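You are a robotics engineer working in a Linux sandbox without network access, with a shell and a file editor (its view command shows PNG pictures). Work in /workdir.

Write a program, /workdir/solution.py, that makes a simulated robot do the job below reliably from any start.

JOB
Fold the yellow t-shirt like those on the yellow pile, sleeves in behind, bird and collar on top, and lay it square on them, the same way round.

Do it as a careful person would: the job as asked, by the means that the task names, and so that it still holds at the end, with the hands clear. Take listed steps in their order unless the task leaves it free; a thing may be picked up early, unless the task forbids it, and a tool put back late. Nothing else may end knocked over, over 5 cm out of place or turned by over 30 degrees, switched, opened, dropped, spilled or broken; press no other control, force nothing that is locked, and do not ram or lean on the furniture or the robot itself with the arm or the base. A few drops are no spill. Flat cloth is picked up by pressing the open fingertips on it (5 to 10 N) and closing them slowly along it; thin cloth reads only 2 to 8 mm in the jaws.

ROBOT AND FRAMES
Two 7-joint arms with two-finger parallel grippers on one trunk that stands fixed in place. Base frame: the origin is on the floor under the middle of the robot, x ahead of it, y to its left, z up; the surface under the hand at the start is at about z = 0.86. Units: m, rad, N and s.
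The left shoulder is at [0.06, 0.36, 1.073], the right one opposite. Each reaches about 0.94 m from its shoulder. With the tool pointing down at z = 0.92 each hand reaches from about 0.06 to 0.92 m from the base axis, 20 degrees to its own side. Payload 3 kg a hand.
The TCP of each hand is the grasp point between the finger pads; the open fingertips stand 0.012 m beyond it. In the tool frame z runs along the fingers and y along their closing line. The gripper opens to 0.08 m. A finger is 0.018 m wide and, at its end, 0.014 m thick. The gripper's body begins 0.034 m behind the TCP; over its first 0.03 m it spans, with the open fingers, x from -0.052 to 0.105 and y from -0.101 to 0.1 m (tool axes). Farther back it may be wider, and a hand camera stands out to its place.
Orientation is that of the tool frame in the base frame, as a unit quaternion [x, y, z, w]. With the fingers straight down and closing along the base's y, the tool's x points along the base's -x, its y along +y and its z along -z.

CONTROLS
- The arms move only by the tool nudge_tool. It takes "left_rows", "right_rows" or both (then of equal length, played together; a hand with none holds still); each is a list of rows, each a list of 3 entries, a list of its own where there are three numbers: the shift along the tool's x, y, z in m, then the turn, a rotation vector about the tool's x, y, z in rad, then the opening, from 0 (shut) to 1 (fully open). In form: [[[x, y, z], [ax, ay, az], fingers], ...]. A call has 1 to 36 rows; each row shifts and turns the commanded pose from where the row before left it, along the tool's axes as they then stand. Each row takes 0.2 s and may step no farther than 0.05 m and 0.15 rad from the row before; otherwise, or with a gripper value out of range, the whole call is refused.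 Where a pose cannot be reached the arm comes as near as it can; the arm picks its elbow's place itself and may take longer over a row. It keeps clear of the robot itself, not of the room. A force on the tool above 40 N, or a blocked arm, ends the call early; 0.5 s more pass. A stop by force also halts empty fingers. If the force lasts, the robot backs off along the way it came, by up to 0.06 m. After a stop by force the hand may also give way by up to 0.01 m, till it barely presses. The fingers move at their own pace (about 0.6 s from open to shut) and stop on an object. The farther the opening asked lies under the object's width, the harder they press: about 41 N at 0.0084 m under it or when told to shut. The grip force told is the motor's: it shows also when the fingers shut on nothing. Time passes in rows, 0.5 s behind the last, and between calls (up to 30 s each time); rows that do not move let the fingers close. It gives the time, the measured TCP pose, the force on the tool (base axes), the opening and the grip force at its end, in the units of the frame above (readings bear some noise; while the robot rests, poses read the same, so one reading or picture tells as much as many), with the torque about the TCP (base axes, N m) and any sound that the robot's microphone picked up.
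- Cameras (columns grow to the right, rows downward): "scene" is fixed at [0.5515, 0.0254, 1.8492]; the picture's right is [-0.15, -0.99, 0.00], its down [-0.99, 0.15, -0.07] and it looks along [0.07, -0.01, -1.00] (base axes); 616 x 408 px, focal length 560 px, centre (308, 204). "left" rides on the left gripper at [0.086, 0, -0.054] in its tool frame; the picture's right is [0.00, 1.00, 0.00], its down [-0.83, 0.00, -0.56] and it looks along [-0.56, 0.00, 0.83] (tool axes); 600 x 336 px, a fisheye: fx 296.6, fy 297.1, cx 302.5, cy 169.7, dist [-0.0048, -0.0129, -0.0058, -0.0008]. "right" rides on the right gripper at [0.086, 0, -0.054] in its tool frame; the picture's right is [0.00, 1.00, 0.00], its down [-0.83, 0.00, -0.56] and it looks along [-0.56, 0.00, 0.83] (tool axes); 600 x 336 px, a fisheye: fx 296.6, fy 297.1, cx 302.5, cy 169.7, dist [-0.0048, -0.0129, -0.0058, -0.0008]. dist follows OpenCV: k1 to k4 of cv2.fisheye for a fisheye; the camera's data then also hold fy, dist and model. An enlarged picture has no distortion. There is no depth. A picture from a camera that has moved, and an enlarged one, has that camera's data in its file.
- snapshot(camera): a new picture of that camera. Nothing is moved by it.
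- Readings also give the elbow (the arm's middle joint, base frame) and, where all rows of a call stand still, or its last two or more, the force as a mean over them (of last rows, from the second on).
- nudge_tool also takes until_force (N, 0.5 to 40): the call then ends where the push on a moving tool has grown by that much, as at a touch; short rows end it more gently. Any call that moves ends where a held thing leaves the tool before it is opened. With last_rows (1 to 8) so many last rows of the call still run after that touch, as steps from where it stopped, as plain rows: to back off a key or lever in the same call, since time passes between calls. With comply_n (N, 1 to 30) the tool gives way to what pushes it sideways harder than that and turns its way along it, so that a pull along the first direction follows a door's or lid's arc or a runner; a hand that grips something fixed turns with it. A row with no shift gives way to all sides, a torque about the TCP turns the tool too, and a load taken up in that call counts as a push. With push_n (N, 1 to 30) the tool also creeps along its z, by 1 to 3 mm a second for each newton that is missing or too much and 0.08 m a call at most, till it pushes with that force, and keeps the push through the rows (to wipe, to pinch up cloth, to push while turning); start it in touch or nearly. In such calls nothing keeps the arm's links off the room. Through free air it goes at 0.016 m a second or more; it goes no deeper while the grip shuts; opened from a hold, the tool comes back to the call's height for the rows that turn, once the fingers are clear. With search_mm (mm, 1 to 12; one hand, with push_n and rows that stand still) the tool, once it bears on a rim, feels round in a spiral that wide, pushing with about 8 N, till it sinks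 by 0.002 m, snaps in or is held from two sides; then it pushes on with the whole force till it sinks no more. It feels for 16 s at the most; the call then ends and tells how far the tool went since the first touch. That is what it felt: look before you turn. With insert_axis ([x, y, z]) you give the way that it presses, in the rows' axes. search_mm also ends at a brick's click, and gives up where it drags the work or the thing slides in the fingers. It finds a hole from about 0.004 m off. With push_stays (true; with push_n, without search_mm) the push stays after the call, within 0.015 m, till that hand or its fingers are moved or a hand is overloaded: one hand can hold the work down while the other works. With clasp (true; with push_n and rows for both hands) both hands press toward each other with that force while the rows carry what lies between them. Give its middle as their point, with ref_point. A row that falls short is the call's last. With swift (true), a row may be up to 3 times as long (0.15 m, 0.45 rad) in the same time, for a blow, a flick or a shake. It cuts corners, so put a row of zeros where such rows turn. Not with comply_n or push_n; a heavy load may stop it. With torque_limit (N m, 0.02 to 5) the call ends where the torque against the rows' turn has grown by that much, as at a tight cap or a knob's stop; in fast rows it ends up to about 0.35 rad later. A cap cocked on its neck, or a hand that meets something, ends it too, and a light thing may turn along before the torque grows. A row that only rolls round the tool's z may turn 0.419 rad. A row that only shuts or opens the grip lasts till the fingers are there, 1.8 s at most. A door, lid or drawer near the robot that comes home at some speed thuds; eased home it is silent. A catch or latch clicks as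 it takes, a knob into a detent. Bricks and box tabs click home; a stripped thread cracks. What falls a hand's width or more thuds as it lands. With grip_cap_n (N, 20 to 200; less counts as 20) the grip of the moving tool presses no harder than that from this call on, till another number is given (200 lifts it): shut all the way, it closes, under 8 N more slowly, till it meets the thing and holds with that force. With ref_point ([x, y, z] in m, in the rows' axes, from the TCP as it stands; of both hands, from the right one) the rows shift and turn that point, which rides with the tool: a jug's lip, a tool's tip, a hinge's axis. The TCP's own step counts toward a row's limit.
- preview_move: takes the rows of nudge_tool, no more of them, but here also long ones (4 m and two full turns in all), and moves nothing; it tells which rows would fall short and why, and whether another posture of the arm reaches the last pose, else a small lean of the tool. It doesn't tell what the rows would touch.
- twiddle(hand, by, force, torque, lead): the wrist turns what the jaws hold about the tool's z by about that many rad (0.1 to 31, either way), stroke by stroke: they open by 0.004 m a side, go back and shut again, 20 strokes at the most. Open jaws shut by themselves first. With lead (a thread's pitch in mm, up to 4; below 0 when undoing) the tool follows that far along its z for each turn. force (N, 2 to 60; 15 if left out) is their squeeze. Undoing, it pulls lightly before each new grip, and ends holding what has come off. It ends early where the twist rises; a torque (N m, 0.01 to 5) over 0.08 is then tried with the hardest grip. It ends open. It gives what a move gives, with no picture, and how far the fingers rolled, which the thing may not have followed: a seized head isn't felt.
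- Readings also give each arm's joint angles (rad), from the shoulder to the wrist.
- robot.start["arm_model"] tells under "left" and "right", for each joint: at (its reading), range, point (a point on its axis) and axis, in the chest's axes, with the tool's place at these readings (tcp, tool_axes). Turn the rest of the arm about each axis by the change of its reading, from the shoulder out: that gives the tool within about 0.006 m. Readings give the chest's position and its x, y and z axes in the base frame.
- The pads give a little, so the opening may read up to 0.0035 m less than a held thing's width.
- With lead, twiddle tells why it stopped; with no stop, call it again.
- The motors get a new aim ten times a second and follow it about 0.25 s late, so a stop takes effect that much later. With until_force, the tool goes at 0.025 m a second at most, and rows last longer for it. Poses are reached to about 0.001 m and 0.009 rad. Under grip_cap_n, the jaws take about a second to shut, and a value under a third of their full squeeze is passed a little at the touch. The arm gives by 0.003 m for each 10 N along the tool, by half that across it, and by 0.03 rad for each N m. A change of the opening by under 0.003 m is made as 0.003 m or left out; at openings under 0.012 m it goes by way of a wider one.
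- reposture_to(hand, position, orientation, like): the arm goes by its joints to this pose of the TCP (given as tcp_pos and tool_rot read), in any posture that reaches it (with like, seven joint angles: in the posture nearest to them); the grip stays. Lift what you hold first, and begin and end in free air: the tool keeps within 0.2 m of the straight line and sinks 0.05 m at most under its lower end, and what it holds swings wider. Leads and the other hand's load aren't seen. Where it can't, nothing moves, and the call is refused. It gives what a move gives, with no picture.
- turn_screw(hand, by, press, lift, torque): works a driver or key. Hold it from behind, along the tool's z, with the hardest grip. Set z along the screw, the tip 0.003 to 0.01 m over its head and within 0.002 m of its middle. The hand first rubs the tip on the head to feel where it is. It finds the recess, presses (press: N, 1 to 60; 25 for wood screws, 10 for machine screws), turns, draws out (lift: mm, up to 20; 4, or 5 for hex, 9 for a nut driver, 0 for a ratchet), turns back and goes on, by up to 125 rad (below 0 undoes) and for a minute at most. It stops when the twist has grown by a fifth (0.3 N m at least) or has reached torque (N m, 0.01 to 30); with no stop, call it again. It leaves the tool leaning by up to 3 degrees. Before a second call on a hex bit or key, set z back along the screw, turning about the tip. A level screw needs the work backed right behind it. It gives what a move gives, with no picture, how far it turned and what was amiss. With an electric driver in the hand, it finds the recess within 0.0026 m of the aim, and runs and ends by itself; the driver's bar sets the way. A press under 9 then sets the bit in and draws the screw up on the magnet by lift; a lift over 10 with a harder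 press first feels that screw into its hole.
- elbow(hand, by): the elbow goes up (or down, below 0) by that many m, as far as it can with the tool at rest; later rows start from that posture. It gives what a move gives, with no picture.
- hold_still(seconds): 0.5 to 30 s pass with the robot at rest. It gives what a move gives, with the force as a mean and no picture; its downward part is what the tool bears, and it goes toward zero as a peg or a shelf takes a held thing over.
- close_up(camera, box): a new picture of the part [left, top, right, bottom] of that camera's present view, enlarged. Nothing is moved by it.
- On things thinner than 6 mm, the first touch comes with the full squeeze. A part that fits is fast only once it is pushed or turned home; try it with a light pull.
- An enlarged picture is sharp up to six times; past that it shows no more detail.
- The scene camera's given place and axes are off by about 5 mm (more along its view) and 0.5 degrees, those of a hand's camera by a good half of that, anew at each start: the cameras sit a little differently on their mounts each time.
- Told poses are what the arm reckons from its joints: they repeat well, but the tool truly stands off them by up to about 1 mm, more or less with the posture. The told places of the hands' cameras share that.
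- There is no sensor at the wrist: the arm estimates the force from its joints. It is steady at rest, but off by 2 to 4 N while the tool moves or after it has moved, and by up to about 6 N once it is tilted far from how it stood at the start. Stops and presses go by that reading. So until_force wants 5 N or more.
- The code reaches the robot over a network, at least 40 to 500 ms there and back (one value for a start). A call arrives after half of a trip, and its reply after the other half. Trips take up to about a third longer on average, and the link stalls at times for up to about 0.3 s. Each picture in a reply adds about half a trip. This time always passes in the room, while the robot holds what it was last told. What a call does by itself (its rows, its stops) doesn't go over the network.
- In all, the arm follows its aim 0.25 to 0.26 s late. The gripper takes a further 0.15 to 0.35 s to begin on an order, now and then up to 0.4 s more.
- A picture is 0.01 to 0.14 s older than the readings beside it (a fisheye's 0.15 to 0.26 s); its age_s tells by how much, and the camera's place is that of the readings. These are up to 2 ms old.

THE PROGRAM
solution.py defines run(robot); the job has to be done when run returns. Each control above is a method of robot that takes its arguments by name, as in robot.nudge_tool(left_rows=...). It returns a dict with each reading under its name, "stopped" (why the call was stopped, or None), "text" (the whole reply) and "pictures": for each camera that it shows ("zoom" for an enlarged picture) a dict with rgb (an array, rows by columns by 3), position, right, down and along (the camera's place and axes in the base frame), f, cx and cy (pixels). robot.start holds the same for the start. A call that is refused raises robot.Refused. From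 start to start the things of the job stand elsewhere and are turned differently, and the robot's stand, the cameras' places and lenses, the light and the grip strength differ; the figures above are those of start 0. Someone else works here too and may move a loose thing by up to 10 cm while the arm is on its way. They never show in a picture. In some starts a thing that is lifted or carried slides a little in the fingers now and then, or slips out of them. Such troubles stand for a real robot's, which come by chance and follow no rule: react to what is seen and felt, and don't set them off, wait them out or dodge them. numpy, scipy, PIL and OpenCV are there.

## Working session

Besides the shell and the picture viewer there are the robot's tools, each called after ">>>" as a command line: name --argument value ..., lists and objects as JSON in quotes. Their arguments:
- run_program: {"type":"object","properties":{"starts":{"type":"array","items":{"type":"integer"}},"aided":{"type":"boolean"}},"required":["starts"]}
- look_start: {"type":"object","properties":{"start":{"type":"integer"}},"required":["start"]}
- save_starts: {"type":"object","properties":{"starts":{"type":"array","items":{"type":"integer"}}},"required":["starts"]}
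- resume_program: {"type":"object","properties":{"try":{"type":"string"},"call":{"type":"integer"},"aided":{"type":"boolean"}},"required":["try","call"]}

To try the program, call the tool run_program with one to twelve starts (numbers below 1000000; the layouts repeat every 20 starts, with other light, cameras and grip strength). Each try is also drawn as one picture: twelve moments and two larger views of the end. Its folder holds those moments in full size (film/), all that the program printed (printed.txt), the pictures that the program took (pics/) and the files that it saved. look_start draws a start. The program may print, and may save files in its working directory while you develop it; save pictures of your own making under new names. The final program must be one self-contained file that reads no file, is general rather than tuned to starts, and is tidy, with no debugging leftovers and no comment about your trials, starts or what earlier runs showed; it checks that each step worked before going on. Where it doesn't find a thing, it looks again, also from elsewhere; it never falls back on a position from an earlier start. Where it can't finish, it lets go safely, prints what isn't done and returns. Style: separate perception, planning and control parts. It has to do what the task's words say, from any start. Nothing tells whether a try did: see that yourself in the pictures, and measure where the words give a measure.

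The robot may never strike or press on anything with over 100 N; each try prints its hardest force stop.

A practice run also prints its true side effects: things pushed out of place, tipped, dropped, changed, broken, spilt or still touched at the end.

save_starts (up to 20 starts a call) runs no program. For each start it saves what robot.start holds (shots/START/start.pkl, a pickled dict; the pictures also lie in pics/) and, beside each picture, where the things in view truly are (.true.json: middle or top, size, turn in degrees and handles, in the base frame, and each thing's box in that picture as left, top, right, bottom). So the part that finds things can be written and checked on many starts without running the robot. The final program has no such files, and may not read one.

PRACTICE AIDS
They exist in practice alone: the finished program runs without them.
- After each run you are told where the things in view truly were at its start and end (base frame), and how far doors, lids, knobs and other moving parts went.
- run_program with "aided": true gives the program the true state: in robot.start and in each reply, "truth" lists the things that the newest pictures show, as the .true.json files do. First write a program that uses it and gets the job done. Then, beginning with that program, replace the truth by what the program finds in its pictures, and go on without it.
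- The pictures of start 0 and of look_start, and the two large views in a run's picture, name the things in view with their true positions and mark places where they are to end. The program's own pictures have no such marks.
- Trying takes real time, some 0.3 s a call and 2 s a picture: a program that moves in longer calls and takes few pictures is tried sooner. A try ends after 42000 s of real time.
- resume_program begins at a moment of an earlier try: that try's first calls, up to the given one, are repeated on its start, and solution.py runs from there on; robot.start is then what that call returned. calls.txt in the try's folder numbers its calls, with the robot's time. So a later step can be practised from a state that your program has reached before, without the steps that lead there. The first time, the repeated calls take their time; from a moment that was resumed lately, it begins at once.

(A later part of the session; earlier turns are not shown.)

>>> run_program --starts '[0,1,2,3,4,5,10,11]' --aided true

```text
start 0: the program ran to its end; ended at 89 s after 43 calls; force stops 0; side effects: none; picture: runs/046_start0/film.png
truly, at the start (base frame, m): yellow t-shirt middle [0.642, -0.18, 0.862], its own corners (two of the hem, then the upper outer ends) [[0.484, -0.018, 0.862], [0.441, -0.284, 0.865], [0.696, -0.401, 0.863], [0.762, 0.012, 0.863]], the middle of its top edge [0.801, -0.206, 0.862], 100% lying open; folded yellow t-shirt middle [0.587, 0.285, 0.898], turned -109.0 degrees; folded yellow t-shirt middle [0.596, 0.279, 0.878], turned -111.0 degrees; shirt pile board middle [0.599, 0.286, 0.881], turned -110.0 degrees
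truly, at the end (base frame, m): yellow t-shirt middle [0.642, -0.18, 0.862], its own corners (two of the hem, then the upper outer ends) [[0.484, -0.018, 0.862], [0.441, -0.284, 0.865], [0.696, -0.401, 0.863], [0.762, 0.012, 0.863]], the middle of its top edge [0.801, -0.206, 0.862], 100% lying open; folded yellow t-shirt middle [0.587, 0.285, 0.898], turned -109.0 degrees; folded yellow t-shirt middle [0.596, 0.279, 0.878], turned -111.0 degrees; shirt pile board middle [0.599, 0.286, 0.881], turned -110.0 degrees; separated paint bottle middle [0.88, 0.25, 0.908], turned 90.0 degrees; blunt pencil middle [0.851, 0.35, 0.864], turned -84.0 degrees; separated paint bottle middle [0.88, 0.18, 0.908], turned 90.0 degrees
truly, parts that move: paint shaker switch turns from 0 (shut) to 36 (open) degrees: -0 at the start, -0 to -0 on the way, -0 at the end; shavings drawer slides from 0 (shut) to 78 (open) mm: 0 at the start, 0 to 0 on the way, 0 at the end; paint shaker cup turns from 0 (shut) to 360 (open) degrees: -0 at the start, -0 to -0 on the way, -0 at the end; ultrasonic run key slides from 0 (shut) to 4 (open) mm: -0 at the start, -0 to -0 on the way, -0 at the end
ok [ 0.042 -0.01 ]
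ok [ 0.022 -0.066]

start 1: the program ran to its end; ended at 75 s after 43 calls; force stops 0; side effects: none; picture: runs/046_start1/film.png
truly, at the start (base frame, m): yellow t-shirt middle [0.635, -0.18, 0.862], its own corners (two of the hem, then the upper outer ends) [[0.819, -0.313, 0.862], [0.816, -0.043, 0.865], [0.545, 0.028, 0.863], [0.55, -0.39, 0.863]], the middle of its top edge [0.474, -0.182, 0.862], 100% lying open; folded yellow t-shirt middle [0.591, 0.331, 0.898], turned -85.0 degrees; folded yellow t-shirt middle [0.6, 0.338, 0.878], turned -88.0 degrees; shirt pile board middle [0.6, 0.337, 0.881], turned -86.0 degrees; airbrush colour cup middle [0.88, 0.01, 0.876], turned 90.0 degrees; painting bench top left drawer middle [0.777, -0.22, 0.73], slid to 0.0 (shut 0.0, open 0.601)
truly, at the end (base frame, m): yellow t-shirt middle [0.635, -0.18, 0.862], its own corners (two of the hem, then the upper outer ends) [[0.819, -0.313, 0.862], [0.816, -0.043, 0.865], [0.545, 0.028, 0.863], [0.55, -0.39, 0.863]], the middle of its top edge [0.474, -0.182, 0.862], 100% lying open; folded yellow t-shirt middle [0.591, 0.331, 0.898], turned -85.0 degrees; folded yellow t-shirt middle [0.6, 0.338, 0.878], turned -88.0 degrees; shirt pile board middle [0.6, 0.337, 0.881], turned -86.0 degrees; blunt pencil middle [0.851, 0.35, 0.864], turned -84.0 degrees; separated paint bottle middle [0.88, 0.25, 0.908], turned 90.0 degrees; blunt pencil middle [0.851, 0.39, 0.864], turned -87.0 degrees; blunt pencil middle [0.851, 0.43, 0.864], turned -90.0 degrees
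truly, parts that move: painting bench top left drawer slides from 0 (shut) to 601 (open) mm: 0 at the start, 0 to 0 on the way, 0 at the end; painting bench top far left drawer slides from 0 (shut) to 601 (open) mm: 0 at the start, 0 to 0 on the way, 0 at the end; painting bench bottom far left drawer slides from 0 (shut) to 601 (open) mm: 0 at the start, 0 to 0 on the way, 0 at the end; shavings drawer slides from 0 (shut) to 78 (open) mm: 0 at the start, 0 to 0 on the way, 0 at the end; paint shaker cup turns from 0 (shut) to 360 (open) degrees: -0 at the start, -0 to -0 on the way, -0 at the end; ultrasonic run key slides from 0 (shut) to 4 (open) mm: -0 at the start, -0 to -0 on the way, -0 at the end
ok [ 0.042 -0.01 ]
ok [ 0.022 -0.066]

start 2: the program ran to its end; ended at 75 s after 43 calls; force stops 0; side effects: none; picture: runs/046_start2/film.png
truly, at the start (base frame, m): yellow t-shirt middle [0.642, -0.18, 0.862], its own corners (two of the hem, then the upper outer ends) [[0.462, -0.042, 0.862], [0.458, -0.311, 0.865], [0.727, -0.39, 0.863], [0.733, 0.028, 0.863]], the middle of its top edge [0.803, -0.182, 0.862], 100% lying open; folded yellow t-shirt middle [0.587, 0.3, 0.898], turned -66.0 degrees; folded yellow t-shirt middle [0.593, 0.312, 0.878], turned -69.0 degrees; shirt pile board middle [0.595, 0.309, 0.881], turned -67.0 degrees; separated paint bottle middle [0.88, 0.25, 0.908], turned 90.0 degrees; separated paint bottle middle [0.88, 0.18, 0.908], turned 90.0 degrees; blunt pencil middle [0.851, 0.35, 0.864], turned -84.0 degrees; blunt pencil middle [0.851, 0.39, 0.864], turned -87.0 degrees; blunt pencil middle [0.851, 0.43, 0.864], turned -90.0 degrees
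truly, at the end (base frame, m): yellow t-shirt middle [0.642, -0.18, 0.862], its own corners (two of the hem, then the upper outer ends) [[0.462, -0.042, 0.862], [0.458, -0.311, 0.865], [0.727, -0.39, 0.863], [0.733, 0.028, 0.863]], the middle of its top edge [0.803, -0.182, 0.862], 100% lying open; folded yellow t-shirt middle [0.587, 0.3, 0.898], turned -66.0 degrees; folded yellow t-shirt middle [0.593, 0.312, 0.878], turned -69.0 degrees; shirt pile board middle [0.595, 0.309, 0.881], turned -67.0 degrees; separated paint bottle middle [0.88, 0.25, 0.908], turned 90.0 degrees; blunt pencil middle [0.851, 0.35, 0.864], turned -84.0 degrees; blunt pencil middle [0.851, 0.39, 0.864], turned -87.0 degrees
truly, parts that move: painting bench top far left drawer slides from 0 (shut) to 601 (open) mm: 0 at the start, 0 to 0 on the way, 0 at the end; paint shaker switch turns from 0 (shut) to 36 (open) degrees: -0 at the start, -0 to -0 on the way, -0 at the end; paint shaker cup turns from 0 (shut) to 360 (open) degrees: -0 at the start, -0 to -0 on the way, -0 at the end; ultrasonic run key slides from 0 (shut) to 4 (open) mm: -0 at the start, -0 to -0 on the way, -0 at the end; painting bench bottom far left drawer slides from 0 (shut) to 601 (open) mm: 0 at the start, 0 to 0 on the way, 0 at the end
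ok [ 0.042 -0.01 ]
ok [ 0.022 -0.066]

start 3: the program ran to its end; ended at 93 s after 43 calls; force stops 0; side effects: none; picture: runs/046_start3/film.png
truly, at the start (base frame, m): yellow t-shirt middle [0.642, -0.18, 0.862], its own corners (two of the hem, then the upper outer ends) [[0.452, -0.056, 0.862], [0.469, -0.325, 0.865], [0.743, -0.383, 0.863], [0.717, 0.034, 0.863]], the middle of its top edge [0.803, -0.17, 0.862], 100% lying open; folded yellow t-shirt middle [0.591, 0.313, 0.898], turned -102.0 degrees; folded yellow t-shirt middle [0.599, 0.307, 0.878], turned -104.0 degrees; shirt pile board middle [0.602, 0.316, 0.881], turned -103.0 degrees
truly, at the end (base frame, m): yellow t-shirt middle [0.642, -0.18, 0.862], its own corners (two of the hem, then the upper outer ends) [[0.452, -0.056, 0.862], [0.469, -0.325, 0.865], [0.743, -0.383, 0.863], [0.717, 0.034, 0.863]], the middle of its top edge [0.803, -0.17, 0.862], 100% lying open; folded yellow t-shirt middle [0.591, 0.313, 0.898], turned -102.0 degrees; folded yellow t-shirt middle [0.599, 0.307, 0.878], turned -104.0 degrees; shirt pile board middle [0.602, 0.316, 0.881], turned -103.0 degrees; separated paint bottle middle [0.88, 0.25, 0.908], turned 90.0 degrees; blunt pencil middle [0.851, 0.35, 0.864], turned -84.0 degrees; blunt pencil middle [0.851, 0.39, 0.864], turned -87.0 degrees
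truly, parts that move: painting bench top far left drawer slides from 0 (shut) to 601 (open) mm: 0 at the start, 0 to 0 on the way, 0 at the end; painting bench bottom far left drawer slides from 0 (shut) to 601 (open) mm: 0 at the start, 0 to 0 on the way, 0 at the end; shavings drawer slides from 0 (shut) to 78 (open) mm: 0 at the start, 0 to 0 on the way, 0 at the end
ok [ 0.042 -0.01 ]
ok [ 0.022 -0.066]

start 4: the program ran to its end; ended at 79 s after 43 calls; force stops 0; side effects: none; picture: runs/046_start4/film.png
truly, at the start (base frame, m): yellow t-shirt middle [0.642, -0.18, 0.862], its own corners (two of the hem, then the upper outer ends) [[0.469, -0.035, 0.862], [0.452, -0.303, 0.865], [0.717, -0.394, 0.863], [0.743, 0.023, 0.863]], the middle of its top edge [0.803, -0.19, 0.862], 100% lying open; folded yellow t-shirt middle [0.602, 0.254, 0.898], turned -99.0 degrees; folded yellow t-shirt middle [0.61, 0.249, 0.878], turned -101.0 degrees; shirt pile board middle [0.613, 0.257, 0.881], turned -100.0 degrees; separated paint bottle middle [0.88, 0.25, 0.908], turned 90.0 degrees; blunt pencil middle [0.851, 0.35, 0.864], turned -84.0 degrees; blunt pencil middle [0.851, 0.39, 0.864], turned -87.0 degrees; separated paint bottle middle [0.88, 0.18, 0.908], turned 90.0 degrees; blunt pencil middle [0.851, 0.43, 0.864], turned -90.0 degrees
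truly, at the end (base frame, m): yellow t-shirt middle [0.642, -0.18, 0.862], its own corners (two of the hem, then the upper outer ends) [[0.469, -0.035, 0.862], [0.452, -0.303, 0.865], [0.717, -0.394, 0.863], [0.743, 0.023, 0.863]], the middle of its top edge [0.803, -0.19, 0.862], 100% lying open; folded yellow t-shirt middle [0.602, 0.254, 0.898], turned -99.0 degrees; folded yellow t-shirt middle [0.61, 0.249, 0.878], turned -101.0 degrees; shirt pile board middle [0.613, 0.257, 0.881], turned -100.0 degrees; separated paint bottle middle [0.88, 0.25, 0.908], turned 90.0 degrees; separated paint bottle middle [0.88, 0.18, 0.908], turned 90.0 degrees; blunt pencil middle [0.851, 0.35, 0.864], turned -84.0 degrees
truly, parts that move: paint shaker switch turns from 0 (shut) to 36 (open) degrees: -0 at the start, -0 to -0 on the way, -0 at the end; ultrasonic run key slides from 0 (shut) to 4 (open) mm: -0 at the start, -0 to -0 on the way, -0 at the end; paint shaker cup turns from 0 (shut) to 360 (open) degrees: -0 at the start, -0 to -0 on the way, -0 at the end; shavings drawer slides from 0 (shut) to 78 (open) mm: 0 at the start, 0 to 0 on the way, 0 at the end
ok [ 0.042 -0.01 ]
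ok [ 0.022 -0.066]

start 5: the program ran to its end; ended at 78 s after 43 calls; force stops 0; side effects: none; picture: runs/046_start5/film.png
truly, at the start (base frame, m): yellow t-shirt middle [0.642, -0.18, 0.862], its own corners (two of the hem, then the upper outer ends) [[0.456, -0.051, 0.862], [0.465, -0.32, 0.865], [0.737, -0.386, 0.863], [0.723, 0.032, 0.863]], the middle of its top edge [0.803, -0.174, 0.862], 100% lying open; folded yellow t-shirt middle [0.582, 0.248, 0.898], turned -69.0 degrees; folded yellow t-shirt middle [0.589, 0.26, 0.878], turned -72.0 degrees; shirt pile board middle [0.59, 0.256, 0.881], turned -71.0 degrees
truly, at the end (base frame, m): yellow t-shirt middle [0.642, -0.18, 0.862], its own corners (two of the hem, then the upper outer ends) [[0.456, -0.051, 0.862], [0.465, -0.32, 0.865], [0.737, -0.386, 0.863], [0.723, 0.032, 0.863]], the middle of its top edge [0.803, -0.174, 0.862], 100% lying open; folded yellow t-shirt middle [0.582, 0.248, 0.898], turned -69.0 degrees; folded yellow t-shirt middle [0.589, 0.26, 0.878], turned -72.0 degrees; shirt pile board middle [0.59, 0.256, 0.881], turned -71.0 degrees; separated paint bottle middle [0.88, 0.25, 0.908], turned 90.0 degrees; separated paint bottle middle [0.88, 0.18, 0.908], turned 90.0 degrees
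truly, parts that move: paint shaker switch turns from 0 (shut) to 36 (open) degrees: -0 at the start, -0 to -0 on the way, -0 at the end; ultrasonic run key slides from 0 (shut) to 4 (open) mm: -0 at the start, -0 to -0 on the way, -0 at the end; paint shaker cup turns from 0 (shut) to 360 (open) degrees: -0 at the start, -0 to -0 on the way, -0 at the end
ok [ 0.042 -0.01 ]
ok [ 0.022 -0.066]

start 10: the program ran to its end; ended at 71 s after 43 calls; force stops 0; side effects: none; picture: runs/046_start10/film.png
truly, at the start (base frame, m): yellow t-shirt middle [0.642, -0.18, 0.862], its own corners (two of the hem, then the upper outer ends) [[0.47, -0.032, 0.862], [0.451, -0.301, 0.865], [0.714, -0.395, 0.863], [0.745, 0.022, 0.863]], the middle of its top edge [0.803, -0.192, 0.862], 100% lying open; folded yellow t-shirt middle [0.552, 0.231, 0.898], turned -89.0 degrees; folded yellow t-shirt middle [0.56, 0.233, 0.878], turned -92.0 degrees; shirt pile board middle [0.563, 0.236, 0.881], turned -91.0 degrees; separated paint bottle middle [0.88, 0.25, 0.908], turned 90.0 degrees; separated paint bottle middle [0.88, 0.18, 0.908], turned 90.0 degrees; blunt pencil middle [0.851, 0.35, 0.864], turned -84.0 degrees; blunt pencil middle [0.851, 0.39, 0.864], turned -87.0 degrees; blunt pencil middle [0.851, 0.43, 0.864], turned -90.0 degrees
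truly, at the end (base frame, m): yellow t-shirt middle [0.642, -0.18, 0.862], its own corners (two of the hem, then the upper outer ends) [[0.47, -0.032, 0.862], [0.451, -0.301, 0.865], [0.714, -0.395, 0.863], [0.745, 0.022, 0.863]], the middle of its top edge [0.803, -0.192, 0.862], 100% lying open; folded yellow t-shirt middle [0.552, 0.231, 0.898], turned -89.0 degrees; folded yellow t-shirt middle [0.56, 0.233, 0.878], turned -92.0 degrees; shirt pile board middle [0.563, 0.236, 0.881], turned -91.0 degrees
truly, parts that move: paint shaker switch turns from 0 (shut) to 36 (open) degrees: -0 at the start, -0 to -0 on the way, -0 at the end; ultrasonic run key slides from 0 (shut) to 4 (open) mm: -0 at the start, -0 to -0 on the way, -0 at the end
ok [ 0.042 -0.01 ]
ok [ 0.022 -0.066]

start 11: the program ran to its end; ended at 73 s after 43 calls; force stops 0; side effects: none; picture: runs/046_start11/film.png
truly, at the start (base frame, m): yellow t-shirt middle [0.635, -0.18, 0.862], its own corners (two of the hem, then the upper outer ends) [[0.815, -0.317, 0.862], [0.819, -0.048, 0.865], [0.551, 0.031, 0.863], [0.544, -0.387, 0.863]], the middle of its top edge [0.474, -0.177, 0.862], 100% lying open; folded yellow t-shirt middle [0.546, 0.288, 0.898], turned -80.0 degrees; folded yellow t-shirt middle [0.555, 0.298, 0.878], turned -83.0 degrees; shirt pile board middle [0.556, 0.294, 0.881], turned -81.0 degrees; separated paint bottle middle [0.88, 0.25, 0.908], turned 90.0 degrees; blunt pencil middle [0.851, 0.35, 0.864], turned -84.0 degrees; blunt pencil middle [0.851, 0.39, 0.864], turned -87.0 degrees; separated paint bottle middle [0.88, 0.18, 0.908], turned 90.0 degrees; blunt pencil middle [0.851, 0.43, 0.864], turned -90.0 degrees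; airbrush colour cup middle [0.88, 0.01, 0.876], turned 90.0 degrees
truly, at the end (base frame, m): yellow t-shirt middle [0.635, -0.18, 0.862], its own corners (two of the hem, then the upper outer ends) [[0.815, -0.317, 0.862], [0.819, -0.048, 0.865], [0.551, 0.031, 0.863], [0.544, -0.387, 0.863]], the middle of its top edge [0.474, -0.177, 0.862], 100% lying open; folded yellow t-shirt middle [0.546, 0.288, 0.898], turned -80.0 degrees; folded yellow t-shirt middle [0.555, 0.298, 0.878], turned -83.0 degrees; shirt pile board middle [0.556, 0.294, 0.881], turned -81.0 degrees
truly, parts that move: paint shaker switch turns from 0 (shut) to 36 (open) degrees: -0 at the start, -0 to -0 on the way, -0 at the end; ultrasonic run key slides from 0 (shut) to 4 (open) mm: -0 at the start, -0 to -0 on the way, -0 at the end
ok [ 0.042 -0.01 ]
ok [ 0.022 -0.066]
```

```bash
cd /workdir; cp dev/main.py solution.py; cp dev/main.py dev/main_v12.py; python -c "import solution; print('imports')"; diff dev/main_v11.py solution.py; awk 'length>120' solution.py; ls runs | grep -E 'start(3[6-9][0-9]|4[0-9][0-9])$'; ls runs | tail -12 | tr '\n' ' '
```

```text
imports
212a213,218
> def collar_tips(shape):
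>     """The t of the collar's left and right tips: the outermost peaks of an outline whose s points to the collar."""
>     s, t = shape.T
>     return t[[np.argmax(np.where(side * t > 0, s + 0.18 * side * t, -1.0)) for side in (1, -1)]]
> 
> 
349a356
>     pattern: Pattern
354a362,365
>     def tips(self):
>         return collar_tips(self.pile.frame.local(self.patch.outline))
> 
>     @property
356,358c367,373
<         """How far to the left of the pile's middle the collar lies, by its two tips."""
<         s, t = self.pile.frame.local(self.patch.outline).T
<         return np.mean([t[np.argmax(np.where(side * t > 0, s, -1.0))] for side in (1, -1)])
---
>         """How far to the left of the pile's middle the collar lies."""
>         return self.tips.mean()
> 
>     @property
>     def pleat(self):
>         """How much narrower the collar is than on the spread-out shirt."""
>         return np.ptp(collar_tips(self.pattern.outline)) - np.ptp(self.tips)
374a390
>             "its collar is pleated": self.pleat > 0.022,
394a411
> JUT_OK, PLEAT_OK, SKEW_OK = 0.02, 0.017, 0.014  # smaller flaws are left, since mending one can make another
500a518,522
> def lean_for(span):
>     """The lean that keeps the grippers' bodies apart."""
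>     return max(0.13, 8.6 * (0.121 - span))
> 
> 
564,565c586
<     lean = max(0.13, 8.6 * (0.121 - distance(left, right)))       # keeps the grippers' bodies apart
<     return Hold.between(left, right, table + 0.008, lean), strip.length / 2 + s
---
>     return Hold.between(left, right, table + 0.008, lean_for(distance(left, right))), strip.length / 2 + s
597a619,635
> def collar_awry(packet):
>     """Whether the collar is pleated or off the middle, by an amount that a drag can put right."""
>     pleat, skew = packet.pleat, abs(packet.skew)
>     return -0.008 < pleat < 0.055 and skew < 0.04 and (pleat > PLEAT_OK or skew > SKEW_OK)
> 
> 
> def collar_drag(packet):
>     """The fingertips on the shoulders beside the collar, and each hand's shift that spreads and centres it."""
>     pile = packet.pile
>     left, right = (pile.frame.world([0.22 * pile.length, t]) for t in packet.tips + [0.012, -0.012])
>     over_left, over_right = pile.overhangs(packet.patch.outline)[2:]
>     centring = -(2 * packet.skew + (over_left - over_right) / 2) / 3
>     shifts = centring + np.array([0.7, -0.7]) * max(packet.pleat - 0.006, 0.0)      # the cloth springs back a little
>     return (Hold.between(left, right, pile.top + 0.028, lean_for(distance(left, right))),
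>             {hand: np.append(shift * pile.frame.axes[1], 0) for hand, shift in zip(HANDS, shifts)})
> 
> 
613,614c651
< PINCH_N, PAT_N = 8, 12
< JUT_OK = 0.02                                   # a smaller overhang is left, since pushing cloth in can pleat it
---
> PINCH_N, PAT_N, DRAG_N = 8, 12, 5
746a784,793
>     def drag(self, shifts, force):
>         """Press the fingertips on the cloth and shift the hands, which takes it along."""
>         self.press(force)
>         rows = {}
>         for hand in HANDS:
>             position, rotation = self.pose(hand)
>             track = [(position + share * shifts[hand], rotation) for share in np.linspace(0, 1, 9)[1:]]
>             rows[f"{hand}_rows"] = self.rows(hand, track)
>         self.call(self.robot.nudge_tool, push_n=force, **rows)
> 
874c921
<         return Packet(self.pile, self.packet_from(0.0), rims)
---
>         return Packet(self.pattern, self.pile, self.packet_from(0.0), rims)
909a957
>         """Press the folded shirt flat, with hands that are already over it."""
919a968,976
>     def draw_collar(self, packet):
>         """Smooth out the collar and bring it to the middle."""
>         arms = self.arms
>         hold, shifts = collar_drag(packet)
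>         arms.approach(hold, PAT_OPENING)
>         arms.follow([hold.hover(), hold], 0.025)
>         arms.drag(shifts, DRAG_N)
>         arms.shift(dict.fromkeys(HANDS, 0.04 * UP))
> 
994,995c1051,1052
<         """Pat the shirt flat and look at it; push in a side that juts out, and pat and look again."""
<         for pushes_left in (2, 1, 0):
---
>         """Pat the shirt flat and look at it; mend its collar or a side that juts out, and pat and look again."""
>         for chances in (3, 2, 1, 0):
999c1056,1060
<             if not (pushes_left and JUT_OK < jut < CLEAR - 0.004):
---
>             if chances and collar_awry(packet):
>                 self.draw_collar(packet)
>             elif chances and JUT_OK < jut < CLEAR - 0.004:
>                 self.push_in(side, s)
>             else:
1001d1061
<             self.push_in(side, s)
042_start342 043_start342 044_start358 045_start358 046_start0 046_start1 046_start10 046_start11 046_start2 046_start3 046_start4 046_start5 
```

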